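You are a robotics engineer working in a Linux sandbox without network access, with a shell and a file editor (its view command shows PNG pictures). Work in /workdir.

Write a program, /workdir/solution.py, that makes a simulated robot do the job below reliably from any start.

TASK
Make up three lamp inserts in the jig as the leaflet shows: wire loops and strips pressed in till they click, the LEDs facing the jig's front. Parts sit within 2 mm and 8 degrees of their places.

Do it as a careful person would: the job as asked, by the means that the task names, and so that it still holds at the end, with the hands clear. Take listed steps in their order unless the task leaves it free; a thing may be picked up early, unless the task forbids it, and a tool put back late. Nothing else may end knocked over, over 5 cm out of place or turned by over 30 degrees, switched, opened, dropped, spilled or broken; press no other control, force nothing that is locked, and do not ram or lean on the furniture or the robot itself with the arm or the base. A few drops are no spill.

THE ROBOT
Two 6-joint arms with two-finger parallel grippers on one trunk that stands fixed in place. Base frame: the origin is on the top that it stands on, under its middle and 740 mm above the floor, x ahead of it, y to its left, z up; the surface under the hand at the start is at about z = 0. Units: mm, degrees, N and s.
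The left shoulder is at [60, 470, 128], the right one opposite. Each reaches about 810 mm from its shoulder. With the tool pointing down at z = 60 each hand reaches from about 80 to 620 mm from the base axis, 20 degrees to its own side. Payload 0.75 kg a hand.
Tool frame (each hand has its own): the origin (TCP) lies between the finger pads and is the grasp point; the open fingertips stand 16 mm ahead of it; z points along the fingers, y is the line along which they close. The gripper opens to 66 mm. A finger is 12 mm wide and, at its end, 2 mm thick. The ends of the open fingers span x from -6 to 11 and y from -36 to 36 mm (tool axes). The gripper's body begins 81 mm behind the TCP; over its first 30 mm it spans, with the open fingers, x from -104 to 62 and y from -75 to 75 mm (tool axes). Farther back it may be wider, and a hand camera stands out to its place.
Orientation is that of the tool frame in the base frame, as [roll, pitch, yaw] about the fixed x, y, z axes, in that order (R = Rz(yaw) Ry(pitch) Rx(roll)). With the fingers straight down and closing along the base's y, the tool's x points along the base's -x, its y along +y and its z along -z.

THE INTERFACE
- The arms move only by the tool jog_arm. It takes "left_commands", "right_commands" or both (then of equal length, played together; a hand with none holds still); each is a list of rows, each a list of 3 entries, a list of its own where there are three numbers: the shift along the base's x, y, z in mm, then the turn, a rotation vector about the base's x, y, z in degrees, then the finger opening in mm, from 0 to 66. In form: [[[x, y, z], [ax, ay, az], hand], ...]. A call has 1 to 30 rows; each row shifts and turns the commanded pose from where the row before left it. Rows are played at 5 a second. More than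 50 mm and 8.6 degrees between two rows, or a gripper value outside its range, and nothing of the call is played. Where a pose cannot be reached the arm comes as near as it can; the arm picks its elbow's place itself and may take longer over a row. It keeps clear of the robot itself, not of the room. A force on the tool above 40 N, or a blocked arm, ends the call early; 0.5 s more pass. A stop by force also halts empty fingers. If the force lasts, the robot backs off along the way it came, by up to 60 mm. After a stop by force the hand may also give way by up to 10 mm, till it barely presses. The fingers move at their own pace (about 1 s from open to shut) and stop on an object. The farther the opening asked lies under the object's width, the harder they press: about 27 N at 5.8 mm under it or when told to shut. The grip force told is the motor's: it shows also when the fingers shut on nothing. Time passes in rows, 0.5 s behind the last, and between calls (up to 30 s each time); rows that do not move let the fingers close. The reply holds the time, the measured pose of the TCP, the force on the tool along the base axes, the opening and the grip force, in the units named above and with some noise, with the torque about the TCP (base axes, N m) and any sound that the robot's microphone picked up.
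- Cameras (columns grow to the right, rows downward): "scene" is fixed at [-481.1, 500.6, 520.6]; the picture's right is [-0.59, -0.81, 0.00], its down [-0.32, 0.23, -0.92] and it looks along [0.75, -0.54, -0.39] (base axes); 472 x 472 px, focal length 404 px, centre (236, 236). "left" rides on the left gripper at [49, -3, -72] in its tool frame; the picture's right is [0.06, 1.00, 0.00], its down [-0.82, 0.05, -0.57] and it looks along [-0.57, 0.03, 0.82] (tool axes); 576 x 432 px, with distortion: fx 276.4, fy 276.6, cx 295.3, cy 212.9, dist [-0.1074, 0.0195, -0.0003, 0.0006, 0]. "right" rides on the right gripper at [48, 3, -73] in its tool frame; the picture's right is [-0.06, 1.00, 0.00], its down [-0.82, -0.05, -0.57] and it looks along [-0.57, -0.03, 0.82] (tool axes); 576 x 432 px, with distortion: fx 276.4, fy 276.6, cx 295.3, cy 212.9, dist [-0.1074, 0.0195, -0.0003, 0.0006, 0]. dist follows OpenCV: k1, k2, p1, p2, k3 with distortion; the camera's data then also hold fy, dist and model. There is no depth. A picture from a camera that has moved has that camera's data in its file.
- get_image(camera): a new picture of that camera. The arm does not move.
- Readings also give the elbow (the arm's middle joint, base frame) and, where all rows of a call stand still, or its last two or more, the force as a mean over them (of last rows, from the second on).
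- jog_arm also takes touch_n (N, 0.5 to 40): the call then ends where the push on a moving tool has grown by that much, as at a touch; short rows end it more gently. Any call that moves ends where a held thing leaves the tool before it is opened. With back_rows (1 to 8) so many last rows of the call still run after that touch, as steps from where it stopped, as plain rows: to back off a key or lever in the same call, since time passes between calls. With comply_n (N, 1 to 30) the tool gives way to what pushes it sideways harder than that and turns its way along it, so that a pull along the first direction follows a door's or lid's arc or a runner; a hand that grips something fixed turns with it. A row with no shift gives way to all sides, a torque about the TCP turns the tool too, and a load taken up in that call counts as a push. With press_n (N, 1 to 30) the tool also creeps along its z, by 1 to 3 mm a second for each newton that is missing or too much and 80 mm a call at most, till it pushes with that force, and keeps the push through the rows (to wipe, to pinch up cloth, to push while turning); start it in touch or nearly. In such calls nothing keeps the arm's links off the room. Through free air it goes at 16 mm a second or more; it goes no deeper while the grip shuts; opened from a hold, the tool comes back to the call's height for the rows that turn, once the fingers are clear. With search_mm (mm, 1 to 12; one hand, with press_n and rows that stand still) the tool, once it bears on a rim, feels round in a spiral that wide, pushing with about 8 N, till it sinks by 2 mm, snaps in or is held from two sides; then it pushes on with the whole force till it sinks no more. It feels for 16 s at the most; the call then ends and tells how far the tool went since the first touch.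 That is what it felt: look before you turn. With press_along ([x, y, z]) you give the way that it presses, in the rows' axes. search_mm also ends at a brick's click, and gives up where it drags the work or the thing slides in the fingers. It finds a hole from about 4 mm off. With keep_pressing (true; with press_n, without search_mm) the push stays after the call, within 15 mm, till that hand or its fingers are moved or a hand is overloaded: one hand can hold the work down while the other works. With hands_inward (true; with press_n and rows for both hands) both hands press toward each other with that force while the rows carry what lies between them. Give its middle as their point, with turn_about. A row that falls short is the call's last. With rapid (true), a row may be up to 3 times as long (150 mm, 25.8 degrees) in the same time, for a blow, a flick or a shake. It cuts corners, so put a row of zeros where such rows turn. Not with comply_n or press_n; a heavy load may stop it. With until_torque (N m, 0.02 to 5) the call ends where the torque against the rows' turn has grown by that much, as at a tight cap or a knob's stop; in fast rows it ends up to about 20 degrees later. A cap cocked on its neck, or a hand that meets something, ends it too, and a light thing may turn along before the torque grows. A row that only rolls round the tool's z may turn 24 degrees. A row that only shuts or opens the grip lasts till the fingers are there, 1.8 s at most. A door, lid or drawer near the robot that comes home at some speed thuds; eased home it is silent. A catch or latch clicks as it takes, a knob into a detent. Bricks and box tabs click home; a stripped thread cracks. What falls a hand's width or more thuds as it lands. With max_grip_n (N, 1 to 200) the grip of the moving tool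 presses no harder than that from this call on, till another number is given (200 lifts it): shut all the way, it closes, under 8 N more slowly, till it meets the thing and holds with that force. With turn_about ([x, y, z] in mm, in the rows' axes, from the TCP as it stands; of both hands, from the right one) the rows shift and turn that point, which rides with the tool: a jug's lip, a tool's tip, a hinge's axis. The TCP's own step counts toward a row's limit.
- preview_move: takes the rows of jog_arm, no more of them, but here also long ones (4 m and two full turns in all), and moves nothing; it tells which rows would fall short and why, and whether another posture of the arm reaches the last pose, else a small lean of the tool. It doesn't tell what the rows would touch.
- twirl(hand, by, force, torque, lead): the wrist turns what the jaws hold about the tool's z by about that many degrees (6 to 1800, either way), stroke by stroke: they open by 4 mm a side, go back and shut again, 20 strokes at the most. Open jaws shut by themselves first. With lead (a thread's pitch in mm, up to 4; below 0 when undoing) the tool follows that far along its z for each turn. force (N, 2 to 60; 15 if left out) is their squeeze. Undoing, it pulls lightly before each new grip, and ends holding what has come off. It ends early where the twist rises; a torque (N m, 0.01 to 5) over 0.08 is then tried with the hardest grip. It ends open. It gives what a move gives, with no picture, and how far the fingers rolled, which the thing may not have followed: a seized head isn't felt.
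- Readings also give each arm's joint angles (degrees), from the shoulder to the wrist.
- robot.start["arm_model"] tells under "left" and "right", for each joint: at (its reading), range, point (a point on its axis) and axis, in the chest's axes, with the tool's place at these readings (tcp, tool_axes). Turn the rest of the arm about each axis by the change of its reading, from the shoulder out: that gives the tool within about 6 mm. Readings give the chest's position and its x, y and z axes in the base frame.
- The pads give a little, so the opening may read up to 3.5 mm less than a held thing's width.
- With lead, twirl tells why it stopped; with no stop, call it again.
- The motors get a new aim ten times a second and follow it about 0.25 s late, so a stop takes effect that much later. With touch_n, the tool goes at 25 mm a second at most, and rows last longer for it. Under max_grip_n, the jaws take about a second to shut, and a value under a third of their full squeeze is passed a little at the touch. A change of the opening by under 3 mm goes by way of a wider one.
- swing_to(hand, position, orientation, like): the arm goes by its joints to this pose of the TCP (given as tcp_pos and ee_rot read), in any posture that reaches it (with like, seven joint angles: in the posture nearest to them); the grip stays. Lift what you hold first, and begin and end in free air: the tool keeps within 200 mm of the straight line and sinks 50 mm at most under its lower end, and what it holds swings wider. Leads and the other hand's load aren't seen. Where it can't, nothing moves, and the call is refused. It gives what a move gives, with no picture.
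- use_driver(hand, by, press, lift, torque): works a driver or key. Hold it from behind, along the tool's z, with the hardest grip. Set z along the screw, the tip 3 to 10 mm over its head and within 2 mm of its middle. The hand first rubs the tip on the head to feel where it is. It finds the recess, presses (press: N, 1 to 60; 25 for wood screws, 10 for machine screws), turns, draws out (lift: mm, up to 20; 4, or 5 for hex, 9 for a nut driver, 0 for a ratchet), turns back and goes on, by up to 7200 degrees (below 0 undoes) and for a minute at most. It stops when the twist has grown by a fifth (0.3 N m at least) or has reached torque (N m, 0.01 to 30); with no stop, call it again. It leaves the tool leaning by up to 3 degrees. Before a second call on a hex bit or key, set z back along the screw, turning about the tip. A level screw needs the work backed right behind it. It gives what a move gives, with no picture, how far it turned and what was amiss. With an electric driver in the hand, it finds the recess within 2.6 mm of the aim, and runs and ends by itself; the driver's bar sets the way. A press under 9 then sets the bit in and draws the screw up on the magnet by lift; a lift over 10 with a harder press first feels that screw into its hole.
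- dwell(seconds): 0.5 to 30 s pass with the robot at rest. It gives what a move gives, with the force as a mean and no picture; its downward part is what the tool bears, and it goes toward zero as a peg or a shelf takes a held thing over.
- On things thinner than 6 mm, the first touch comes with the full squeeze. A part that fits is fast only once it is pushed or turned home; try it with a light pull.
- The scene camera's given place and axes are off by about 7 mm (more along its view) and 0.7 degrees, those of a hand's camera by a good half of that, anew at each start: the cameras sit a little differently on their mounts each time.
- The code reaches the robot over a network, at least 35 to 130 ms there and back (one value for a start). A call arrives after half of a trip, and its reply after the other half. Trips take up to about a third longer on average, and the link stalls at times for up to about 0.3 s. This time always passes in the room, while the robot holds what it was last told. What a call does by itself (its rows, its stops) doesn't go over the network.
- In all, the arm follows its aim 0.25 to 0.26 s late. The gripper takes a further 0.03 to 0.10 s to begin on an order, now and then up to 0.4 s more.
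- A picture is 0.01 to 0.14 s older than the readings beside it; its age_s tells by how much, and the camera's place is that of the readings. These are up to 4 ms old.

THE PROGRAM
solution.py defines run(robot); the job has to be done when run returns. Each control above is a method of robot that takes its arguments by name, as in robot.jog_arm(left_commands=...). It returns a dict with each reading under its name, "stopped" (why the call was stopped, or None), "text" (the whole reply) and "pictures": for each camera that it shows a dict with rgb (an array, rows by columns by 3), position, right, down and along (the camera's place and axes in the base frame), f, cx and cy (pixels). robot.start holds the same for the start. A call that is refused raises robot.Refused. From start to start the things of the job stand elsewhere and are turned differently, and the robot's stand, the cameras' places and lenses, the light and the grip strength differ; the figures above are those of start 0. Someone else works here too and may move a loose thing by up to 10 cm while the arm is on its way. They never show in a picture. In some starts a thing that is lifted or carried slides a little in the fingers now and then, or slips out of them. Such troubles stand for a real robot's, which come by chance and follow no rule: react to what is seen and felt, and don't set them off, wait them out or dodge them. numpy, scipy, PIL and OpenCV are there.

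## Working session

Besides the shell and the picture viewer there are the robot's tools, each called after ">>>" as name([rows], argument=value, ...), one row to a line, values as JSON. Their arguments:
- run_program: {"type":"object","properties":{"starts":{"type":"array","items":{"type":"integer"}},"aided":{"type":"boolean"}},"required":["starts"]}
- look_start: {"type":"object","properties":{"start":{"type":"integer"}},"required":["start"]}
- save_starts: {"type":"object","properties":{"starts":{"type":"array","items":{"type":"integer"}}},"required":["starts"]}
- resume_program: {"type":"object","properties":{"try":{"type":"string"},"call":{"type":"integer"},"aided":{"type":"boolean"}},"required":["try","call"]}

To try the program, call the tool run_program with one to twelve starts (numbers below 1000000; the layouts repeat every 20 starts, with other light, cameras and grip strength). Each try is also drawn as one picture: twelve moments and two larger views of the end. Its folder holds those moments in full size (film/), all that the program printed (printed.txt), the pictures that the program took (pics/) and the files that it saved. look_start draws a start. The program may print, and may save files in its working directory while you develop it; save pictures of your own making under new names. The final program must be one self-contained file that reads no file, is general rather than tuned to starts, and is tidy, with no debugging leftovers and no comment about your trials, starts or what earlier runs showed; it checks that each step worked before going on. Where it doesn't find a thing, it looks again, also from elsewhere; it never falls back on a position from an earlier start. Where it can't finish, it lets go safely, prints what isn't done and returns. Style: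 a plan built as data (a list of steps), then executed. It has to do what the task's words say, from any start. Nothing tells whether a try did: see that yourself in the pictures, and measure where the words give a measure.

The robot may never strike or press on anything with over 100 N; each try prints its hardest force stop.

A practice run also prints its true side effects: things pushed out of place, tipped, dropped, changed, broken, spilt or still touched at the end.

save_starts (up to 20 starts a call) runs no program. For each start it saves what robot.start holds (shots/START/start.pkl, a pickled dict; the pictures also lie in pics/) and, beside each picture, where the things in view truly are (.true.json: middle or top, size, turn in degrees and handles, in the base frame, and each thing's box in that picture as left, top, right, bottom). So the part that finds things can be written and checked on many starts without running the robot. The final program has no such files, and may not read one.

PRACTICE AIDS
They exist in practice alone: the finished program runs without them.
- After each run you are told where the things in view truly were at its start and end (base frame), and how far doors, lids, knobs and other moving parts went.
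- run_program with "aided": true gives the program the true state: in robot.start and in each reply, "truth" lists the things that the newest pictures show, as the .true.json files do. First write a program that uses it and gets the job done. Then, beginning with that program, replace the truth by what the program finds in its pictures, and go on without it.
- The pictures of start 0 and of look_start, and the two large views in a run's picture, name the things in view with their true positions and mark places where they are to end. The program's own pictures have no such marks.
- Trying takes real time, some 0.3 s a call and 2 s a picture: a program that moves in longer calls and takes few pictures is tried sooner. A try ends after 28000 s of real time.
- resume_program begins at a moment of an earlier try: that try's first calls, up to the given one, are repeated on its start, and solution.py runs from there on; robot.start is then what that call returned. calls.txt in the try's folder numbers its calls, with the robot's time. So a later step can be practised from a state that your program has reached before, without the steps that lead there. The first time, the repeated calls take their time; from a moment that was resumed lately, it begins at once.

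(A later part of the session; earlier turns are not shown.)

```bash
cd /workdir && cat src/h_things.py src/i_bench.py
```

```text
# ---------------------------------------------------------------- the things of the job, and how to find them

CELL = 4.0
GRID = np.stack(np.meshgrid(np.arange(-160, 860, CELL), np.arange(-640, 880, CELL), [0.0], indexing="ij"), -1)[:, :, 0]
STANDING = (25, 25, 0.2, 0.1, 0.1, 6)


class Kind:
    """A shape, the boxes to keep clear of, and pairs of points at which a feature is high and low.

    The size that it has in a picture tells its distance to within the share `ranging`.
    A match counts if it explains the share `least` of the edges.
    """

    def __init__(self, name, shape, boxes, feature=None, probes=(), height=0.0, ranging=0.002, least=0.3):
        self.name, self.shape, self.boxes = name, shape, np.reshape(boxes, (-1, 4, 4))
        self.feature, self.probes, self.height, self.ranging, self.least = feature, np.array(probes, float), height, ranging, least


def rim_probes(high, low, z, count):
    return np.stack([circle(high, z, count)[1:], circle(low, z, count)[1:]], 1)


def around_seats(seats, probes):
    return np.concatenate([apply(seat, probes) for seat in seats])


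def leaflet_probes():
    def on_face(up, y):
        return 0.454 * up, y, 0.891 * up

    foot = [(on_face(9, y), (-8, y, 0)) for y in np.linspace(-195, 195, 9)]
    sides = [(on_face(up, 203 * sign), on_face(up, 218 * sign)) for up in (9, 45, 90, 160, 230, 288) for sign in (1, -1)]
    return foot + sides + [(on_face(288, y), on_face(306, y)) for y in np.linspace(-195, 195, 5)]


RING = Kind("ring", ring_shape(), [])
JIG = Kind("jig", plate_shape(), [box(-52, 44, -140, 140, -12, 7)], "blue",
           around_seats(RINGS, np.concatenate([rim_probes(24.5, 14, 5, 6), rim_probes(24.5, 35, 5, 7)])), BOARD_TOP)
LOOP_RACK = Kind("loop rack", rack_shape((52, 74.7), (3.42, 10.63), (1.1, 8.4), 5.28, LOOP_HOLDERS),
                 [box(-52, 52, -75, 75, -12, 6)], "blue",
                 around_seats(LOOP_HOLDERS, [((0, y / 8, 5), (x, y, 5)) for x, y in ((22, 0), (-22, 0), (0, 26), (0, -26))]), BOARD_TOP)
STRIP_RACK = Kind("strip rack", rack_shape((24, 85), (4.75, 9.85), (1.6, 6.45), 29.7, STRIP_HOLDERS),
                  [box(-24, 24, -85, 85, -12, 0), box(-5, 5, -68, 68, 0, 30)], "blue",
                  around_seats(STRIP_HOLDERS, [((0, 0, 14), (x, y, 14)) for x, y in ((24, 0), (-24, 0), (0, 29), (0, -29))]),
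                  BOARD_TOP, 0.03)
LEAFLET = Kind("leaflet", leaflet_shape(),
               [*placed(pose(rotation=turn(Y * -63)), box(-5, 302, -218, 218, -70, 6)), box(50, 200, -218, 218, 0, 60)],
               "pale", leaflet_probes())
CAP = Kind("cap", cap_shape(), [box(-21, 25, -19, 19, 0, 4), box(-15, 15, -13, 13, 0, 13), box(-4, 4, -8, 8, 0, 21.5)], "pale",
           np.concatenate([rim_probes(17, 30, 4, 12), rim_probes(8, 34, 4, 5)]))
LOOP = Kind("loop", loop_shape(), [box(-2, 2, -8, 8, 0, 25)])
STRIP = Kind("strip", strip_shape(), [box(-3, 3, -6, 6, 0, 90), box(-7, 7, -11, 11, 90, 292)], ranging=0.02, least=0.2)


class Thing(Frame):
    """`slot` is a part's place in its rack, `home` tells that it is fitted and checked, `misses` lists grasps that failed."""
    home, misses = False, ()

    def __init__(self, kind, belief, local, sigmas, parent=None):
        super().__init__(belief, local, sigmas, parent)
        self.kind, self.slot = kind, local


def layer(photo, feature, height, farthest=750.0):
    """A feature of a photo as it shows on the grid at one height; NaN where it doesn't."""
    points = apply(inv(photo.at), GRID + Z * height)
    pixels = photo.pixels(points).astype(np.float32)
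    pixels[(points[..., 2] < 30) | (np.linalg.norm(points, axis=-1) > farthest)] = -9
    return cv2.remap(photo.features[feature], pixels, None, cv2.INTER_NEAREST, borderValue=np.nan)


def votes(photo, kind, yaws):
    """For each yaw and each place on the grid, the mean contrast between a kind's probes."""
    layers = {z: layer(photo, kind.feature, z + kind.height) for z in np.unique(kind.probes[..., 2])}
    margin = int(np.linalg.norm(kind.probes[..., :2], axis=-1).max() / CELL) + 2
    layers = {z: np.pad(values, margin, constant_values=np.nan) for z, values in layers.items()}
    result = np.zeros((len(yaws), *GRID.shape[:2]), np.float32)
    for total, yaw in zip(result, yaws):
        corners = np.rint(apply(flat(0, 0, 0, yaw), kind.probes)[..., :2] / CELL).astype(int) + margin
        for pair, heights in zip(corners, kind.probes[..., 2]):
            high, low = (layers[z][x:x + GRID.shape[0], y:y + GRID.shape[1]] for (x, y), z in zip(pair, heights))
            total += cv2.patchNaNs(high - low, 0)
    return result / len(kind.probes)


def peaks(scores, yaws, height, count):
    """The best scores and their poses, no two close together."""
    best, found = scores.max(0), []
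    for _ in range(count):
        x, y = np.unravel_index(best.argmax(), best.shape)
        found.append((float(best[x, y]), flat(*GRID[x, y, :2], height, yaws[scores[:, x, y].argmax()])))
        best[max(x - 7, 0):x + 8, max(y - 7, 0):y + 9] = 0
    return found


def covered(boxes, margin):
    """The places on the grid that lie under any of these boxes, if it comes near the table."""
    result = np.zeros(GRID.shape[:2], bool)
    for each in boxes:
        result |= (np.abs((GRID + 5 * Z - each[:3, 3]) @ each[:3, :3]) < each[3, :3] + margin).all(-1)
    return result


def extent(photo, shape, at):
    """How large a shape shows in a photo, in pixels, and the share of it that can be used."""
    points = apply(at, shape.corners[::3])
    pixels = np.rint(photo.pixels(points)).astype(int)
    inside = (points[:, 2] > 20) & (pixels >= 0).all(1) & (pixels < photo.size).all(1)
    if not inside.any():
        return 0.0, 0.0
    span = np.ptp(np.clip(pixels[points[:, 2] > 20], 0, photo.size), axis=0)
    return float(np.sqrt(span.prod())), photo.usable[pixels[inside, 1], pixels[inside, 0]].sum() / len(points)


def variants(photo, shape, guess, doubt, step):
    """Poses, `step` pixels apart, along the way in which a doubt changes a shape's look the most, shifts aside."""
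    corners, axes = shape.corners[::3], np.linalg.cholesky(doubt + 1e-6 * np.eye(6))
    flows = np.array([photo.pixels(apply(guess @ nudge(0.1 * axis), corners)) for axis in axes.T])
    flows = (flows - photo.pixels(apply(guess, corners))) * 10 / np.sqrt(len(corners))
    ways, sizes, _ = np.linalg.svd((flows - flows.mean(1, keepdims=True)).reshape(6, -1), full_matrices=False)
    count = min(int(3.5 * sizes[0] / step), 6)
    return [guess @ nudge(axes @ ways[:, 0] * n * step / sizes[0]) for n in range(-count, count + 1)]


def locate(photo, shape, guess, doubt, around=(), showing=0.2):
    """Matches a shape, if that share of it shows in a photo, first sliding and turning it about if the guess is too vague."""
    size, share = extent(photo, shape, guess)
    if share < showing:
        return Match(guess)
    fine, start = max(1.0, size / 120), None
    reach = 3 * np.sqrt(np.trace(doubt[:3, :3]) / 2) * photo.f / max(guess[2, 3], 50)
    starts = variants(photo, shape, guess, doubt, 2 * fine)
    if reach > 2.5 * fine or len(starts) > 1:
        slid = [slide(photo, shape, each, min(reach + 2, 70), fine * (1.6 if size > 60 else 1), around) for each in starts]
        start = max(slid, key=lambda each: each[1])[0]
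    shrinks = (2 * fine, fine) if size > 50 else (fine,)
    return match(photo, shape, guess, 6 * doubt + spread(*[0.4] * 6), shrinks, around, start)


def noise_of(found, kind):
    """The covariance of a match, with what the model's flaws add."""
    far, axes = norm(found.at[:3, 3]), found.at[:3, :3]
    sight = axes.T @ found.at[:3, 3] / far
    flaws = spread(*[0.08 + 0.0007 * far] * 3, *[0.15 + 25 / np.sqrt(found.area + 1)] * 3)
    flaws[:3, :3] += np.outer(sight, sight) * (far * (kind.ranging + 0.25 / np.sqrt(found.area + 1))) ** 2
    return np.linalg.inv(found.information + np.eye(6) * 1e-4) + flaws


# ---------------------------------------------------------------- the bench as a whole

DOWN = np.diag([-1.0, 1.0, -1.0])
ALOFT, TABLE = 350.0, box(-2000, 2000, -2000, 2000, -100, 0)
# side, bearing and distance from the shoulder, lean of the tool, and its roll
LOOKOUTS = [("left", -45, 380, 30, 150), ("left", -10, 260, 0, 45), ("left", -50, 320, 0, -45),
            ("right", 60, 330, 10, 0), ("right", 40, 260, 0, 0), ("right", 30, 380, 30, -150),
            ("left", -60, 340, 10, 0), ("left", 0, 260, 30, -150), ("left", -75, 300, 0, -90),
            ("right", 70, 380, 15, -150), ("left", -20, 400, 25, 90), ("left", -40, 260, 0, 120)]
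# each fixture, what stands in it, where, and how loosely
FIXTURES = [(JIG, RING, RINGS, (0.2, 0.2, 0.1, 0.1, 0.1, 0.3)), (LOOP_RACK, LOOP, LOOP_HOLDERS, (0.5, 0.7, 0.1, 2, 4, 2)),
            (STRIP_RACK, STRIP, STRIP_HOLDERS, (0.7, 0.4, 0.1, 1.6, 1, 2))]
NEXT_WORKPLACE = [box(-90, 400, -700, -190, 0, 110), box(110, 400, -700, -230, 0, 280)]
# how much the errors of the joints' readings change as an arm moves, and when it has gone astray
WANDER, ASTRAY = np.array([(0.5, 0.5, 0.7, 1.3, 1.3, 1.3), (0.2, 0.2, 0.25, 0.4, 0.4, 0.4)])
# how far a part may be from where it is taken to be: just pinched and sliding (the tool's axes), and in its seat
PINCHED, SLID, SEATED = np.array([(0.6, 0.15, 0.6, 0.6, 1.5, 0.6), (1.0, 0.05, 1.0, 0.2, 2.0, 0.2), (0.4, 0.4, 0.5, 1, 1, 2)])
RESTS = {"left": (-10, 260, 0, 0), "right": (15, 260, 0, 0)}


def aloft(side, bearing, distance, lean, roll):
    facing = turn(Z * bearing)
    return pose(SHOULDER[side] * [1, 1, 0] + facing @ (distance, 0, ALOFT), facing @ turn(Y * -lean) @ DOWN @ turn(Z * roll))


class Bench:
    """The two arms and all that is known of the things around them."""

    def __init__(self, robot):
        self.belief, self.sounds = Belief(), []
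        self.arms = {side: Arm(robot, self.belief, self.sounds, side) for side in SHOULDER}
        self.things, self.photos, self.lost, self.surveyed = [], [], [], False
        self.walls = [box(-900, 900, 595, 900, 0, 900)]
        self.unknown = [box(240, 900, -900, 900, 30, 305), box(-900, 900, -900, 900, 30, 100)]

    def all(self, kind):
        return [thing for thing in self.things if thing.kind is kind]

    def add(self, kind, local, sigmas, parent=None):
        self.things.append(Thing(kind, self.belief, local, sigmas, parent))
        return self.things[-1]

    def loose(self, kind):
        """The parts of a kind that lie on the table or stand in their rack."""
        return [part for part in self.all(kind) if part.parent is None or getattr(part.parent, "kind", None) in (LOOP_RACK, STRIP_RACK)]

    def forget(self, part):
        self.lost.append((part.kind, part.at[:3, 3] * [1, 1, 0]))
        self.things.remove(part)

    def held(self, arm):
        return next((thing for thing in self.things if thing.parent is arm.pinch), None)

    def loaded(self):
        return [arm for arm in self.arms.values() if self.held(arm)]

    # ---- moving

    def other(self, arm):
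        return next(each for each in self.arms.values() if each is not arm)

    def obstacles(self, without=()):
        """The boxes of all that stands still."""
        boxes = [placed(thing.at, thing.kind.boxes) for thing in self.things if thing not in without]
        return np.concatenate([ROBOT_BOXES, self.walls + self.unknown, *boxes])

    def room(self, arm, others=None):
        """What an arm has to keep clear of, with the other arm where it is or in each of some postures."""
        other, held = self.other(arm), self.held(arm)
        frames = links(other.side, np.reshape(other.joints if others is None else others, (-1, 6)))
        boxes = [placed(frames[n], parts).reshape(-1, 4, 4) for n, parts in {**ARM_BOXES, 5: self.hand(other)}.items()]
        return Room(arm.side, np.concatenate([self.obstacles([held]), [TABLE], *boxes]), self.hand(arm))

    def hand(self, arm):
        held = self.held(arm)
        return [*hand_boxes(arm.opening), *(placed(inv(arm.at) @ held.at, held.kind.boxes) if held else ())]

    def make_room(self, arm, *tools):
        """Parks the other arm if it is near any of these poses of an arm."""
        postures = inverse(arm.side, np.array(tools))
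        if (self.room(arm).clearance(postures) < np.minimum(self.room(arm, []).clearance(postures), 20)).any():
            self.park(self.other(arm))

    def reach(self, arm, tool):
        """Takes the tool to a pose by a free way. Tells whether there is one."""
        room, goal = self.room(arm), inverse(arm.side, tool)
        path = room.route(arm.joints, goal) if room.clearance(goal)[0] >= 0 else None
        if path is not None:
            arm.follow(path)
        return path is not None

    def travel(self, arm, tool):
        if not self.reach(arm, tool):
            self.park(self.other(arm))
            if not self.reach(arm, tool):
                raise Trouble(f"the {arm.side} arm has no free way")

    def rise(self, arm):
        """Takes a hand straight up over all that stands on the bench, leaning it outward as far as that takes."""
        here, across = arm.at, turn(Z * arm.joints[0]) @ Y
        tools = [pose((*here[:2, 3], max(here[2, 3], ALOFT)), turn(-across * lean) @ here[:3, :3]) for lean in range(0, 60, 10)]
        arm.glide(max(tools, key=lambda tool: min(in_range(inverse(arm.side, tool)), 12)), 0.7)

    def look_out(self, side, *lookout):
        self.travel(self.arms[side], aloft(side, *lookout))
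        return self.arms[side].photo()

    def park(self, arm):
        rest = aloft(arm.side, *RESTS[arm.side])
        if np.abs(inverse(arm.side, rest) - arm.joints).max() > 8:
            self.reach(arm, rest)

    def vantage(self, arm, place, height, bearing, distances, others=None):
        """A pose from which a free hand's camera sees a place, or None.

        It looks from about `height` degrees over the place and `bearing` degrees to either side of its x axis.
        """
        heading, lean, roll, aside, distance = np.array(list(itertools.product(
            range(0, 360, 15), range(0, 81, 10), (0, 180), (12, 25, 38), distances)), float).T
        tools = about(2, heading) @ about(1, -lean) @ pose(rotation=DOWN) @ about(2, roll)
        sights = (tools @ about(1, -aside))[:, :3, 2]
        tools[:, :3, 3] = place[:3, 3] - sights * distance[:, None] - tools[:, :3, :3] @ arm.camera.local[:3, 3]
        joints, seen = inverse(arm.side, tools), -sights @ place[:3, :3]
        over = np.degrees(np.arcsin(np.clip(seen[:, 2], -1, 1))) - height
        beside = np.degrees(np.abs(np.arctan2(seen[:, 1], seen[:, 0]))) - bearing
        cost = distance / 40 + np.square(over / 12) + np.square(beside / 20) + np.linalg.norm(joints - arm.joints, axis=1) / 150
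        likely = np.flatnonzero((in_range(joints) > 5) & (np.abs(over - 3) < 20) & (np.abs(beside) < 51))
        gap = self.room(arm, others).clearance(joints[likely])
        if not (gap > 18).any():
            return None
        best = likely[np.argmin(np.where(gap > 18, cost[likely] - gap / 8, np.inf))]
        DEBUG(1, "vantage", distance[best], over[best] + height, beside[best] + bearing, lean[best], roll[best], aside[best], gap[likely == best], joints[best])
        return tools[best]

    def outlooks(self, place):
        """Photos of the table round a place, from ever new sides."""
        for arm in self.arms.values():
            arm.opening = arm.opening if self.held(arm) else WIDE
        arms = sorted(self.arms.values(), key=lambda arm: norm(place - SHOULDER[arm.side]))
        self.park(arms[1])
        toward = SHOULDER[arms[0].side] - place
        sides = np.degrees(np.arctan2(toward[1], toward[0])) + np.array([0, 100, -100, 180])
        plans = [(arm, flat(*place, yaw)) for arm in arms for yaw in sides] + [(self.arms[each[0]], each) for each in LOOKOUTS]
        for arm, aim in plans:
            tool = aloft(*aim) if isinstance(aim, tuple) else self.vantage(arm, aim, 65, 0, (280, 340, 400))
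            if tool is not None and self.reach(arm, tool):
                self.look(arm, *self.all(JIG))
                yield self.photo

    # ---- seeing

    def scenery(self, photo, shape, at, without=()):
        """The other things that show near a shape, with their poses in the camera's frame."""
        def bounds(points):
            pixels = photo.pixels(points)
            return pixels.min(0), pixels.max(0)

        (low, high), camera, bodies = bounds(apply(at, shape.corners)), inv(photo.at), []
        for thing in self.things:
            if thing not in without and thing.kind is not LEAFLET:
                there = camera @ thing.at
                points = apply(there, thing.kind.shape.corners)
                first, last = bounds(points)
                if points[:, 2].max() > 20 and (first < high + 8).all() and (last > low - 8).all():
                    bodies.append((thing.kind.shape, there))
        return bodies

    def match_thing(self, photo, thing, least):
        """Matches a thing, with all that is fixed to it, where it is expected. The better the match, the more it may surprise."""
        fixed = [part for part in self.things if part.parent is thing and (part.kind is RING or part.kind is LOOP and part.home)]
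        shape = Shape(thing.kind.shape.height).join(thing.kind.shape, np.eye(4))
        for part in fixed:
            shape.join(part.kind.shape, part.nominal)
        other = self.other(photo.arm)
        loads = [part for part in map(self.held, self.loaded()) if part is not thing]
        photo.hide([(finger_shape(other.width), other.at), *((part.kind.shape, part.at) for part in loads)])
        guess, doubt = self.belief.expect(photo, thing)
        around = self.scenery(photo, shape, guess, [thing, *fixed, *loads])
        found = locate(photo, shape, guess, doubt, around, 0.2 if np.trace(doubt[:3, :3]) > 4 else 0.08)
        gate = np.interp(found.score - thing.kind.least, (0, 0.35), (10, 45))
        good = found.score > least and self.belief.learn(photo, thing, found.at, noise_of(found, thing.kind), gate)
        DEBUG(3, "measure", photo, thing, guess, doubt, found, good)
        return good

    def measure(self, photo, thing):
        """Learns where a thing is from a photo, searching farther if it isn't where expected. Tells whether it was seen."""
        if self.match_thing(photo, thing, thing.kind.least):
            return True
        doubt = self.belief.doubt.copy()
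        self.belief.loosen(photo.arm.depends[:6], ASTRAY)
        if thing.parent in [arm.pinch for arm in self.arms.values()]:
            self.belief.loosen(thing.parent.index, SLID * 3)
        elif thing.kind in (CAP, LOOP, STRIP):
            self.belief.loosen(thing.index, SEATED * 3)
        if self.match_thing(photo, thing, thing.kind.least + 0.2):
            return True
        self.belief.doubt = doubt
        return False

    def look(self, arm, *things):
        """Takes a photo and measures these things in it. Tells for each whether it was there."""
        self.photo = arm.photo()
        for each in self.arms.values():
            gone, each.last_look = np.abs(each.read - each.last_look), each.read
            self.belief.loosen(each.depends[:6], 0.02 + 0.015 * np.sqrt(gone) + 0.003 * norm(gone) * WANDER)
        return [self.measure(self.photo, thing) for thing in things]

    def calibrate_mount(self, arm, photos):
        found = fit_fingers(photos, photos[0].width, inv(arm.camera.local))
        if found is None or not self.belief.learn(arm.camera, arm, found, spread(0.3, 0.1, 0.35, 0.15, 0.25, 0.15)):
            raise Trouble(f"the {arm.side} camera doesn't show its fingers")
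        for photo in photos:
            photo.hide()

    def find_fixture(self, kind, parts, seats, sigmas):
        """Looks for a fixture in the photos, and adds it with the parts that stand in it."""
        yaws, whole = np.arange(-40, 41, 4), Shape().join(kind.shape, np.eye(4))
        for seat in seats if parts is RING else ():
            whole.join(parts.shape, seat)

        def seek(photo, guess, doubt):
            return locate(photo, whole, guess, doubt, [(parts.shape, guess @ seat) for seat in seats if parts is not RING])

        hints = [(score, at, photo) for photo in self.photos for score, at in peaks(votes(photo, kind, yaws), yaws, kind.height, 2)]
        tried = [(score, seek(photo, inv(photo.at) @ at, spread(4, 4, 8, 1.2, 1.2, 2)), at, photo)
                 for score, at, photo in sorted(hints, key=lambda hint: -hint[0])[:4]]
        score, found, at, photo = max(tried, key=lambda each: each[0] * each[1].score)
        DEBUG(1, kind.name, [(round(t[0], 2), round(t[1].score, 2), t[2][:2, 3]) for t in tried])
        if score < 0.2 or found.score < 0.25:
            return
        fixture = self.add(kind, at, STANDING)
        for seat in seats:
            self.add(parts, seat, sigmas, fixture)
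        self.belief.learn(photo, fixture, found.at, noise_of(found, kind))
        for other in self.photos:
            if other is not photo and extent(other, whole, inv(other.at) @ fixture.at)[1] > 0.55:
                found = seek(other, *self.belief.expect(other, fixture))
                if found.score > 0.3:
                    self.belief.learn(other, fixture, found.at, noise_of(found, kind))

    def find_leaflet(self):
        yaws = np.arange(-36, 37, 2)
        score, at = peaks(sum(votes(photo, LEAFLET, yaws) for photo in self.photos), yaws, 0, 1)[0]
        DEBUG(1, "leaflet", score)
        if score > 0.6:
            self.add(LEAFLET, at, STANDING)

    def find_walls(self):
        """Takes all that lies beyond the table's far and left edges for walls."""
        wood = np.array([layer(photo, "wood", 0) for photo in self.photos])
        seen, wooden = (~np.isnan(wood)).sum(0), np.nansum(wood, 0)
        xs, ys = GRID[:, 0, 0], GRID[0, :, 1]

        def edge(places, seen, wooden):
            return places[(wooden > 0.45 * seen) & (wooden > 12)].max(initial=595)

        left = edge(ys, seen[xs > 150][:100].sum(0), wooden[xs > 150][:100].sum(0))
        far = edge(xs, seen[:, (ys > 330) & (ys < left)].sum(1), wooden[:, (ys > 330) & (ys < left)].sum(1))
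        self.walls = [box(-900, 1200, left + 4, 1200, 0, 900), box(far + 4, 1200, -1200, 1200, 0, 900)]

    def recognise_cap(self, photo, near, without=()):
        """Matches a cap that stands near a place, whichever way it is turned."""
        camera, reach = inv(photo.at), 9 * photo.f / norm(near - photo.at[:3, 3])
        around = self.scenery(photo, CAP.shape, camera @ pose(near), without)
        shrink = max(1.0, extent(photo, CAP.shape, camera @ pose(near))[0] / 40)
        slid = [slide(photo, CAP.shape, camera @ flat(*near, yaw), reach, shrink, around) for yaw in range(0, 360, 15)]
        first, second = sorted(slid, key=lambda each: -each[1])[:2]
        guesses = first[0], first[0] @ flat(0, 0, 0, 180), second[0]
        return max((locate(photo, CAP.shape, guess, spread(0.5, 0.5, 0.5, 0.5, 0.5, 4), around) for guess in guesses),
                   key=lambda found: found.score)

    def find_caps(self, photos):
        """Adds the caps on the table that show in these photos and aren't known yet."""
        taken = covered(self.obstacles(), 12)
        hints = [(score, at[:3, 3], photo) for photo in photos for score, at in peaks(votes(photo, CAP, [0]) * ~taken, [0], 0, 4)]
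        hints.sort(key=lambda hint: norm(hint[1] - hint[2].at[:3, 3]) / max(hint[0], 0.01))
        for score, near, photo in hints:
            if score > 0.35 and len(self.all(CAP)) < 3 and all(norm(cap.at[:3, 3] - near) > 35 for cap in self.all(CAP)):
                found = self.recognise_cap(photo, near)
                DEBUG(1, "cap", round(score, 2), round(found.score, 2), (photo.at @ found.at)[:3, 3], yaw_of(photo.at @ found.at))
                if found.score > 0.68:
                    self.belief.learn(photo, self.add(CAP, flat(*near, yaw_of(photo.at @ found.at)), STANDING), found.at, noise_of(found, CAP))

    def survey(self):
        """Looks over the bench from one lookout after another, until all that the job needs is found."""
        for arm in self.arms.values():
            arm.swing(arm.read)
        for arm in self.arms.values():
            self.rise(arm)
        for lookout in LOOKOUTS[:6]:
            self.photos.append(self.look_out(*lookout))
        for arm in self.arms.values():
            self.calibrate_mount(arm, [photo for photo in self.photos if photo.arm is arm])
        fresh = self.photos
        for lookout in [*LOOKOUTS[6:], None]:
            for fixture in FIXTURES:
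                if not self.all(fixture[0]):
                    self.find_fixture(*fixture)
            if not self.all(LEAFLET):
                self.find_leaflet()
            self.find_walls()
            self.find_caps(fresh)
            if lookout is None or len(self.all(CAP)) == 3 and all(self.all(kind) for kind in (JIG, LOOP_RACK, STRIP_RACK, LEAFLET)):
                break
            fresh = [self.look_out(*lookout)]
            self.photos = self.photos + fresh
        missing = [kind.name for kind in (JIG, LOOP_RACK, STRIP_RACK, LEAFLET) if not self.all(kind)]
        if missing:
            raise Trouble("not found: " + ", ".join(missing))
        self.unknown, self.surveyed = list(placed(self.all(LOOP_RACK)[0].at, NEXT_WORKPLACE)), True
```

```bash
cd /workdir && cat src/j_grasps.py src/k_work.py
```

```text
# ---------------------------------------------------------------- choosing a hand and a grasp

STANDOFF = 35.0


class Grasp:
    """A pose of the tool in a part's frame, with the middle of the fingers' ends at `tip`.

    The tool leans about the line along which it closes; a positive lean puts its camera beneath.
    With a skew it comes at the part that much askew, and the fingers may turn the part as they shut.
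    """

    def __init__(self, yaw, lean, tip, width, cost, skew=0):
        self.tool = pose(tip, turn(Z * yaw) @ turn(Y * -lean) @ DOWN) @ pose(-TIP)
        self.coming = flat(0, 0, 0, skew) @ self.tool
        self.width, self.opening, self.skew, self.cost = width, width + 14 + 2 * (skew != 0), skew, cost + (skew / 5) ** 2

    def holds(self, width):
        return max(self.width - 3.5, 0.14 * self.width) < width < self.width + 1.5 + 0.25 * abs(self.skew)


class Handling:
    """How a part is held and put in.

    It meets its holder's funnel `mouth` mm above its seat and is through it at `throat`. It takes up to `push` N.
    """

    def __init__(self, grasps, lift, mouth, throat, push, clicks):
        self.grasps, self.lift, self.mouth, self.throat, self.push, self.clicks = grasps, lift, mouth, throat, push, clicks


def dip(lean):
    return 5 * abs(np.sin(np.radians(lean)))


SKEWS = (0, 12, -12, 20, -20)
# across the cap's tower, along it, and along its block: yaws, the lowest height of the fingers, width, cost and skews
CAP_HOLDS = [((90, 270), 14.2, 6.36, 0.2, SKEWS), ((0, 180), 14.2, 15.18, 2.0, SKEWS), ((0, 180), 6.0, 25.5, 0.0, (0,))]
HANDLING = {
    CAP: Handling([Grasp(yaw, lean, Z * (low + dip(lean)), width, ((lean - 5) / 25) ** 2 + cost, skew)
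                   for yaws, low, width, cost, skews in CAP_HOLDS for yaw in yaws for skew in skews
                   for lean in (*range(-50, 51, 10), 55, 60, 68)], 30, 6.5, 4.0, 6, False),
    LOOP: Handling([Grasp(yaw, lean, Z * 17.4, 1.9, ((lean - 15) / 20) ** 2)
                    for yaw in (90, 270) for lean in range(-30, 51, 5)], 30, 5.9, 4.1, 12, True),
    STRIP: Handling([Grasp(yaw, lean, turn(Z * yaw) @ (2.5, 0, height), 1.8, ((lean - 60) / 15) ** 2 + ((height - 50) / 20) ** 2)
                     for yaw in (90, 270) for lean in range(60, 77, 4) for height in range(48, 80, 5)], 40, 8.5, 6.5, 12, True)}
STOWING = Handling([], 40, 29.7, 27.0, 6, False)


def backed(tool, distance):
    return tool @ pose(-Z * distance)


def effort(bench, arm, kind, at, part=None):
    """How awkward each of a kind's grasps is for an arm, to take a part or to leave one at a pose; infinite where it won't do."""
    handling = HANDLING[kind]
    tools = at @ np.array([grasp.coming if part else grasp.tool for grasp in handling.grasps])
    joints = inverse(arm.side, np.array([tools, pose(Z * handling.lift) @ tools, backed(tools, STANDOFF)]))
    margin = np.where(np.ptp(joints, axis=0).max(1) < 50, in_range(joints).min(0), -1)
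    near = [thing for thing in bench.things if thing.kind is not LEAFLET and norm((thing.at - at)[:2, 3]) < 30]
    obstacles = np.concatenate([bench.obstacles([part, *near, *map(bench.held, bench.arms.values())]), [TABLE]])
    openings, gap = np.array([grasp.opening for grasp in handling.grasps]), np.full(len(tools), -1.0)
    for opening in np.unique(openings[margin > 0]):
        these = (margin > 0) & (openings == opening)
        gap[these] = Room(arm.side, obstacles, hand_boxes(opening)).clearance(joints[:, these]).reshape(3, -1).min(0)
    cost = (np.square(np.maximum(0, 14 - margin) / 7) + np.square(np.maximum(0, 16 - gap) / 5)
            + np.square(np.maximum(0, 62 - joints[0, :, 2]) / 12))
    return np.where(gap > 2, cost, np.inf)


class Way:
    """An arm and a grasp that take a part to a pose."""

    def __init__(self, cost, arm, part, grasp, goal):
        self.cost, self.arm, self.part, self.grasp, self.goal = cost, arm, part, grasp, goal


def choose(bench, parts, goals, extras=None):
    """The least awkward way to take one of these parts to one of these poses, each of which may have an extra cost."""
    kind, ways = parts[0].kind, []
    grasps, extras = HANDLING[kind].grasps, np.zeros(len(goals)) if extras is None else extras
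    for arm in bench.arms.values():
        leaving = [effort(bench, arm, kind, goal) + extra for goal, extra in zip(goals, extras)]
        for part in parts:
            taking = effort(bench, arm, kind, part.at, part) + [grasp.cost + 6 * part.misses.count(grasp) for grasp in grasps]
            ways += [Way((taking + cost).min(), arm, part, grasps[(taking + cost).argmin()], goal) for cost, goal in zip(leaving, goals)]
    return min(ways, key=lambda way: way.cost)


def free_spots(bench):
    """Places on the table near the jig with room for a cap and a hand."""
    jig, taken = bench.all(JIG)[0].at[:3, 3], covered(bench.obstacles(), 55)
    places = GRID[::12, ::12][~taken[::12, ::12]]
    return sorted(places, key=lambda place: norm(place - jig - (-110, 150, 0)))[:8]


def choose_stopover(bench, caps, goal):
    """The least awkward way to take a cap to a free spot, from which a new grasp takes it on to a pose."""
    spots = [flat(*place, yaw) for place in free_spots(bench) for yaw in range(0, 360, 45)]
    costs = np.array([grasp.cost for grasp in HANDLING[CAP].grasps])
    leaving = {arm: effort(bench, arm, CAP, goal) + costs for arm in bench.arms.values()}
    onward = [min((effort(bench, arm, CAP, spot) + cost).min() for arm, cost in leaving.items()) for spot in spots]
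    return choose(bench, caps, spots, onward)


# ---------------------------------------------------------------- taking a part and putting it in

GRASPING, HOVERING = np.array([(0.8, 0.8, 1.0, 1.5, 1.5, 1.2), (0.6, 0.6, 1.4, 1.5, 1.5, 1.2)])
SEARCH = [(0, 0), (0, 0), (0, 0), (0, 0.9), (0.9, 0), (0, -0.9), (-0.9, 0)]


def glance(bench, arm, part, grasp, cues):
    """Looks at a strip's face, since the grasp shows only its edge."""
    tools = [part.at @ flat(0, 0, 0, yaw) @ backed(grasp.coming, STANDOFF + 10) for yaw in (40, -40, 28, -28)]
    tools.sort(key=lambda tool: tool[:3, 2] @ part.at[:3, 0] > 0)
    gaps = bench.room(arm).clearance(inverse(arm.side, np.array(tools)))
    if gaps.max() > 8 and bench.reach(arm, tools[np.argmax(gaps > 8)]):
        bench.look(arm, *cues)


def sight(bench, arm, part, cues):
    """Measures a part that is about to be taken. One that has left the table's spot is given up for lost."""
    if not bench.look(arm, *cues)[-1]:
        part.misses += (arm.grasp,)
        if part.parent is None:
            bench.forget(part)
        raise Trouble(f"the {part.kind.name} isn't seen where it was")


def grip(bench, way):
    """Shuts a hand on a part."""
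    arm, part, grasp = way.arm, way.part, way.grasp
    if np.isinf(way.cost):
        raise Trouble(f"no hand can take the {part.kind.name} there")
    arm.opening, arm.grasp = grasp.opening, grasp
    cues = [part] if part.parent is None else [part.parent, part]
    bench.make_room(arm, backed(part.at @ grasp.coming, STANDOFF), part.at @ grasp.coming)
    if part.kind is STRIP:
        glance(bench, arm, part, grasp, cues)
    bench.travel(arm, backed(part.at @ grasp.coming, STANDOFF))
    for distance in (16, 0):
        sight(bench, arm, part, cues)
        arm.settle(backed(part.at @ grasp.coming, distance), TIP, GRASPING * (2.5 if distance else 1), 6)
    before = inv(arm.at) @ part.at
    arm.set_opening(0)
    DEBUG(1, "shut", arm.width, arm.squeeze, twist_of(before @ grasp.coming))
    if not grasp.holds(arm.width):
        part.misses += (grasp,)
        bench.belief.loosen(part.index, SEATED * 2)
        arm.set_opening(grasp.opening)
        raise Trouble(f"the fingers didn't get hold of the {part.kind.name}")
    off = twist_of(pose(-TIP) @ before @ grasp.coming @ pose(TIP)) * (1, 0, 1, 0, 1, 0)
    arm.pinch.put(pose(TIP), PINCHED, arm)
    askew = np.r_[np.zeros(5), grasp.skew / 2]
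    part.put(nudge(off) @ pose(-TIP) @ inv(grasp.tool) @ nudge(-askew), 0.7 * askew, arm.pinch)


def pick_up(bench, way):
    grip(bench, way)
    way.arm.glide(pose(Z * HANDLING[way.part.kind].lift) @ way.arm.at, 0.2)


class Insertion:
    """Brings the part that an arm holds into a seat of a holder."""

    def __init__(self, bench, arm, holder, seat, handling=None):
        self.bench, self.arm, self.part, self.holder, self.seat = bench, arm, bench.held(arm), holder, seat
        self.handling, self.watcher, self.earlier = handling or HANDLING[self.part.kind], None, len(bench.sounds)

    @property
    def point(self):
        return (inv(self.arm.at) @ self.part.at)[:3, 3]

    @property
    def clicked(self):
        """A click that follows a pop may be another part's, so it counts only with this part at its seat."""
        sounds = self.bench.sounds[self.earlier:]
        return sum(sounds) > 0 or sounds[-1:] == [1] and abs(self.left()[2]) < 3.5

    def seated(self, height=0.0, aside=(0, 0)):
        """The tool's pose with the part that far from its seat."""
        return self.holder.at @ self.seat @ pose((*aside, height)) @ inv(self.part.at) @ self.arm.at

    def over(self, height, aside=(0, 0)):
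        """The tool's pose, that high over the mouth, from which the shoulder alone lowers the part into it."""
        entered = inverse(self.arm.side, self.seated(self.handling.mouth - 1, aside))
        return forward(self.arm.side, entered + self.arm.shoulder_turn(entered, self.point, height + 1))

    def outlook(self):
        """The tool's pose for a first look at the holder: off to the side, where the hand and its load don't hide it."""
        tool, target = self.over(18), self.holder.at[:3, 3] + 8 * Z
        camera, sight = (tool @ self.arm.camera.local)[:3, 3], tool[:3, :3] @ turn(Y * -4) @ Z
        shift = target - camera - sight * (target[2] - camera[2]) / sight[2]
        tools = np.array([pose(shift * min(1, most / norm(shift))) @ tool for most in (0, 25, 40, 60)])
        roomy = self.bench.room(self.arm, []).clearance(inverse(self.arm.side, tools)) > 10
        return tools[np.flatnonzero(roomy).max(initial=0)]

    def left(self):
        return self.arm.error(self.seated(), self.point)

    def look(self, slid, *landmarks):
        """Measures the part and its holder. Tells whether both were seen, and the part's place over the seat is well known."""
        bench = self.bench
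        if not self.arm.grasp.holds(self.arm.width):
            raise Trouble(f"the {self.part.kind.name} has left the fingers")
        bench.belief.loosen(self.arm.pinch.index, SLID * slid)
        seen = np.any([bench.look(arm, self.part, *landmarks, self.holder) for arm in filter(None, (self.watcher, self.arm))], 0)
        doubt = np.sqrt(np.diag(bench.belief.expect(self.holder, self.part)[1]))
        DEBUG(1, "doubt", seen, doubt, "pinch", bench.belief.mean[self.arm.pinch.index])
        return seen[0] and seen[-1] and doubt[:2].max() < 1.3

    def post_watcher(self, bearing):
        """Brings the other hand's camera to where it sees the part and its seat."""
        other, place = self.bench.other(self.arm), self.holder.at @ self.seat @ pose(Z * (self.handling.mouth + 8))
        other.opening = WIDE
        postures = [self.arm.joints, *inverse(self.arm.side, np.array([self.outlook(), self.over(14), self.seated()]))]
        tool = self.bench.vantage(other, place, 30, bearing, (130, 160, 195, 235, 280), postures)
        if tool is not None and self.bench.reach(other, tool):
            self.watcher = other

    def approach(self, bearing):
        """Brings the part over its holder, watched by the other hand from that bearing, if any."""
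        bench = self.bench
        if bearing is not None:
            self.post_watcher(bearing)
        if not self.watcher:
            bench.make_room(self.arm, self.outlook(), self.seated())
        bench.travel(self.arm, self.outlook())
        bench.belief.loosen(self.holder.index, SEATED * 0.5 * self.handling.clicks)
        self.look(1, *bench.all(JIG))
        self.arm.glide(self.over(12), 0.3)

    def hover(self, aside):
        """Brings the part just over the mouth, until a look calls for little change. Tells whether it is sure to be there."""
        self.arm.settle(self.over(3.5, aside), self.point, HOVERING * 2, 4)
        for _ in range(3):
            sure = self.look(0.4)
            off = self.arm.error(self.over(3, aside), self.point)
            self.arm.settle(self.over(3, aside), self.point, HOVERING)
            if norm(off[:2]) < 2.2 and norm(off[3:]) < 4:
                return sure
        return False

    def lower(self):
        """Lowers the part to where it is in the funnel or through it."""
        arm, handling = self.arm, self.handling
        for _ in range(4):
            steps = arm.shoulder_turn(arm.joints, self.point, self.left()[2] + handling.throat - 2)
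            arm.advance(steps, False)
            if -self.left()[2] < handling.mouth + 1.2:
                return
            DEBUG(1, "lower", self.left())
            arm.note_droop(np.sign(steps), 0.4)

    def ease(self):
        self.arm.push(np.zeros(6), -Z * 2, self.point)
        DEBUG(1, "eased", self.left(), self.clicked, self.arm.reply[self.arm.side + "_ft_force"])

    def press(self):
        """Pushes the part down, the harder the longer it sticks, till it sits firmly; then eases off. Tells whether it is home."""
        arm, handling, force, before = self.arm, self.handling, 0, np.inf
        for _ in range(24):
            left = self.left()
            height = -left[2]
            DEBUG(1, "press", force, left, self.clicked, arm.reply[arm.side + "_ft_force"])
            stuck, before = before - height < 0.6, height
            if force and stuck and (self.clicked if handling.clicks else height < 1.5):
                self.ease()
                if self.clicked or not handling.clicks:
                    return True
            force += 3 * (stuck or self.clicked and not force)
            limit = 6 if height > handling.throat - 0.5 else handling.push
            if force > limit or height < -4 or norm(left[:2]) > 4 or norm(left[3:]) > 8:
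                break
            sinking = 1 if stuck or self.clicked else 3
            arm.push(arm.steps_for(np.r_[0, 0, -sinking, 0.7 * left[3:]], self.point, HOVERING), -Z * force, self.point)
        self.ease()
        return self.clicked

    def run(self):
        """Tries until the part is home, each time a little differently."""
        bearings = {0: 25 if self.part.kind is STRIP else None, 2: 55, 5: 10}
        for attempt, aside in enumerate(SEARCH):
            if attempt in bearings and not self.clicked:
                self.approach(bearings[attempt])
            if self.clicked or self.hover(aside) or attempt > 2:
                self.lower()
                if self.press():
                    return
                self.bench.belief.loosen(self.arm.depends[:6], ASTRAY / 2)
                self.look(1)
            self.arm.glide(pose(Z * (self.left()[2] + self.handling.mouth + 10)) @ self.arm.at, 0.2)
        raise Trouble(f"the {self.part.kind.name} doesn't go in")

    def let_go(self):
        """Opens the fingers and draws them back. A part that pops out as they open is pressed in again first."""
        arm = self.arm
        for _ in range(3):
            was_clicked = self.clicked
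            arm.set_opening(arm.grasp.width + 7)
            if self.clicked or not was_clicked:
                break
            arm.set_opening(0)
            self.press()
        else:
            arm.set_opening(arm.grasp.width + 7)
        clicked = self.clicked
        self.part.put(self.seat, SEATED, self.holder)
        arm.glide(backed(arm.at, STANDOFF), 0.2)
        return clicked and self.bench.sounds[-1] == 1

    def check(self, clicked):
        """Looks whether the part sits right, and counts whether the parts in its holder are all clicked in."""
        bench, part = self.bench, self.part
        seen = [bench.look(arm, self.holder, part)[-1] for arm in filter(None, (self.arm, self.watcher))]
        off = twist_of(inv(self.seat) @ part.local)
        DEBUG(1, "seated", clicked, seen, off)
        if self.handling.clicks:
            mates = [each for each in bench.things if each.parent is self.holder]
            elsewhere = [each for each in bench.all(LOOP) + bench.all(STRIP) if each.home and each not in mates]
            for each in mates:
                each.home = sum(bench.sounds) >= len(mates + elsewhere) or each is part and clicked
        else:
            part.home = any(seen) and norm(off[:3]) < 2 and norm(off[3:]) < 6
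        if not part.home:
            raise Trouble(f"the {part.kind.name} doesn't sit right")


def set_down(bench, arm, spot):
    """Stands the held part on the table."""
    part = bench.held(arm)
    insertion = Insertion(bench, arm, Frame(bench.belief, spot, np.zeros(6)), np.eye(4), HANDLING[CAP])
    bench.travel(arm, insertion.seated(35))
    bench.look(arm, part)
    arm.settle(insertion.seated(7), insertion.point, HOVERING * 3, 4)
    insertion.press()
    spot = flat(*part.at[:2, 3], 0, yaw_of(part.at))
    insertion.let_go()
    part.put(spot, np.array(STANDING) * (0.1, 0.1, 1, 1, 1, 0.5))
    sight(bench, arm, part, [part])


def put_back(bench, arm):
    """Frees a hand: a strip goes back into its rack, and any other part, or a strip that won't, onto a free spot."""
    part = bench.held(arm)
    if part.kind is STRIP:
        with contextlib.suppress(Trouble):
            insertion = Insertion(bench, arm, bench.all(STRIP_RACK)[0], part.slot, STOWING)
            insertion.run()
            return insertion.let_go()
    spots = np.array([flat(*place, yaw) for place in free_spots(bench) for yaw in range(0, 360, 30)])
    postures = inverse(arm.side, pose(Z * 15) @ spots @ inv(part.at) @ arm.at)
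    ease = np.minimum(bench.room(arm, []).clearance(postures), in_range(postures))
    set_down(bench, arm, spots[np.argmax(np.minimum(ease, 12))])


def find_again(bench):
    """Looks for the caps that aren't known, first round the place where one was last seen."""
    place = bench.lost[-1][1] if bench.lost else bench.all(JIG)[0].at[:3, 3] * [1, 1, 0]
    for photo in bench.outlooks(place):
        bench.find_caps([photo])
        if len(bench.all(CAP)) == 3:
            return


def recover(bench):
    """After a trouble, takes stock of what the hands hold and draws them back from what they may touch."""
    for arm in bench.arms.values():
        with contextlib.suppress(Trouble):
            if arm.reply["stopped"]:
                arm.swing(arm.read + arm.droop)
        part = bench.held(arm)
        if part and not arm.grasp.holds(arm.width):
            bench.forget(part)
            part = None
        if bench.room(arm).clearance(arm.joints)[0] < 8:
            bench.belief.loosen(arm.depends[:6], ASTRAY)
            with contextlib.suppress(Trouble):
                arm.glide(pose(Z * 25) @ arm.at if part else backed(arm.at, STANDOFF), 0.2)


def free_hands(bench):
    for arm in bench.loaded():
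        try:
            put_back(bench, arm)
        except Trouble as trouble:
            print(f"putting back: {trouble}")
            DEBUG(1, "TROUBLE", trouble)
            recover(bench)


# ---------------------------------------------------------------- the plan

class Survey:
    name, tries = "find the jig, the racks and the leaflet", 2

    def ready(self, bench):
        return True

    def done(self, bench):
        return bench.surveyed

    def do(self, bench):
        bench.survey()


class Fit:
    """A part goes into a ring, if it is a cap, or else into a seat of the cap in that ring."""
    tries = 8

    def __init__(self, name, kind, ring, seat):
        self.name, self.kind, self.ring, self.seat = f"{name} in the {('right', 'middle', 'left')[ring]} ring", kind, ring, seat

    def holder(self, bench):
        ring = bench.all(RING)[self.ring]
        return ring if self.kind is CAP else next((cap for cap in bench.all(CAP) if cap.parent is ring and cap.home), None)

    def occupant(self, bench):
        holder = self.holder(bench)
        return next((part for part in bench.all(self.kind) if part.parent is holder and np.allclose(part.nominal, self.seat)), None)

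    def ready(self, bench):
        return bench.surveyed and self.holder(bench) is not None

    def done(self, bench):
        return self.ready(bench) and getattr(self.occupant(bench), "home", False)

    def fetch(self, bench):
        """Picks up a part for this step, by a grasp that can also put it in. Gives the arm that holds it."""
        goal, occupant = self.holder(bench).at @ self.seat, self.occupant(bench)
        if self.kind is CAP and len(bench.all(CAP)) < 3:
            find_again(bench)
        parts = [occupant] if occupant else bench.loose(self.kind)
        if not parts:
            raise Trouble(f"no {self.kind.name} is found")
        way = choose(bench, parts, [goal])
        if self.kind is CAP and way.cost > 12 and (stopover := choose_stopover(bench, parts, goal)).cost + 5 < way.cost:
            DEBUG(1, "stopover", stopover.cost, stopover.arm.side, stopover.part.at[:3, 3], stopover.goal[:3, 3], twist_of(stopover.grasp.coming))
            pick_up(bench, stopover)
            set_down(bench, stopover.arm, stopover.goal)
            way = choose(bench, [stopover.part], [goal])
        DEBUG(1, "chosen", self.kind.name, way.cost, way.arm.side, way.part.at[:3, 3], way.grasp.width, way.grasp.cost)
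        pick_up(bench, way)
        return way.arm

    def do(self, bench):
        holder, occupant = self.holder(bench), self.occupant(bench)
        if occupant and HANDLING[self.kind].clicks:
            way = choose(bench, [occupant], [holder.at @ self.seat])
            grip(bench, way)
            insertion = Insertion(bench, way.arm, holder, self.seat)
            insertion.press()
        else:
            holding = [arm for arm in bench.loaded() if bench.held(arm).kind is self.kind]
            insertion = Insertion(bench, holding[0] if holding else self.fetch(bench), holder, self.seat)
            insertion.run()
        insertion.check(insertion.let_go())


PLAN = ([Survey()]
        + [Fit("cap", CAP, ring, np.eye(4)) for ring in (0, 2, 1)]
        + [Fit(name, LOOP, ring, pose((x, 0, 3.8))) for ring in (2, 1, 0) for name, x in (("back loop", -POST_X), ("front loop", POST_X))]
        + [Fit("strip", STRIP, ring, pose((0, 0, 12.7))) for ring in (0, 1, 2)])


def execute(bench, plan):
    """Always works on the first step that isn't done, so a step that has come undone is done again.

    A part that is still in the hand after every second trouble is put back, to be taken afresh.
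    """
    tries = {step: step.tries for step in plan}
    while step := next((step for step in plan if tries[step] and step.ready(bench) and not step.done(bench)), None):
        DEBUG(1, "==", plan.index(step), step.name, bench)
        tries[step] -= 1
        try:
            step.do(bench)
        except Trouble as trouble:
            print(f"{step.name}: {trouble}")
            DEBUG(1, "TROUBLE", trouble)
            recover(bench)
            if tries[step] % 2 == 0:
                free_hands(bench)


def run(robot):
    bench = Bench(robot)
    execute(bench, PLAN)
    for arm in bench.arms.values():
        with contextlib.suppress(Trouble):
            bench.park(arm)
    undone = [step.name for step in PLAN if not step.done(bench)]
    print("Not done: " + "; ".join(undone) if undone else "All three inserts are made up.")
```

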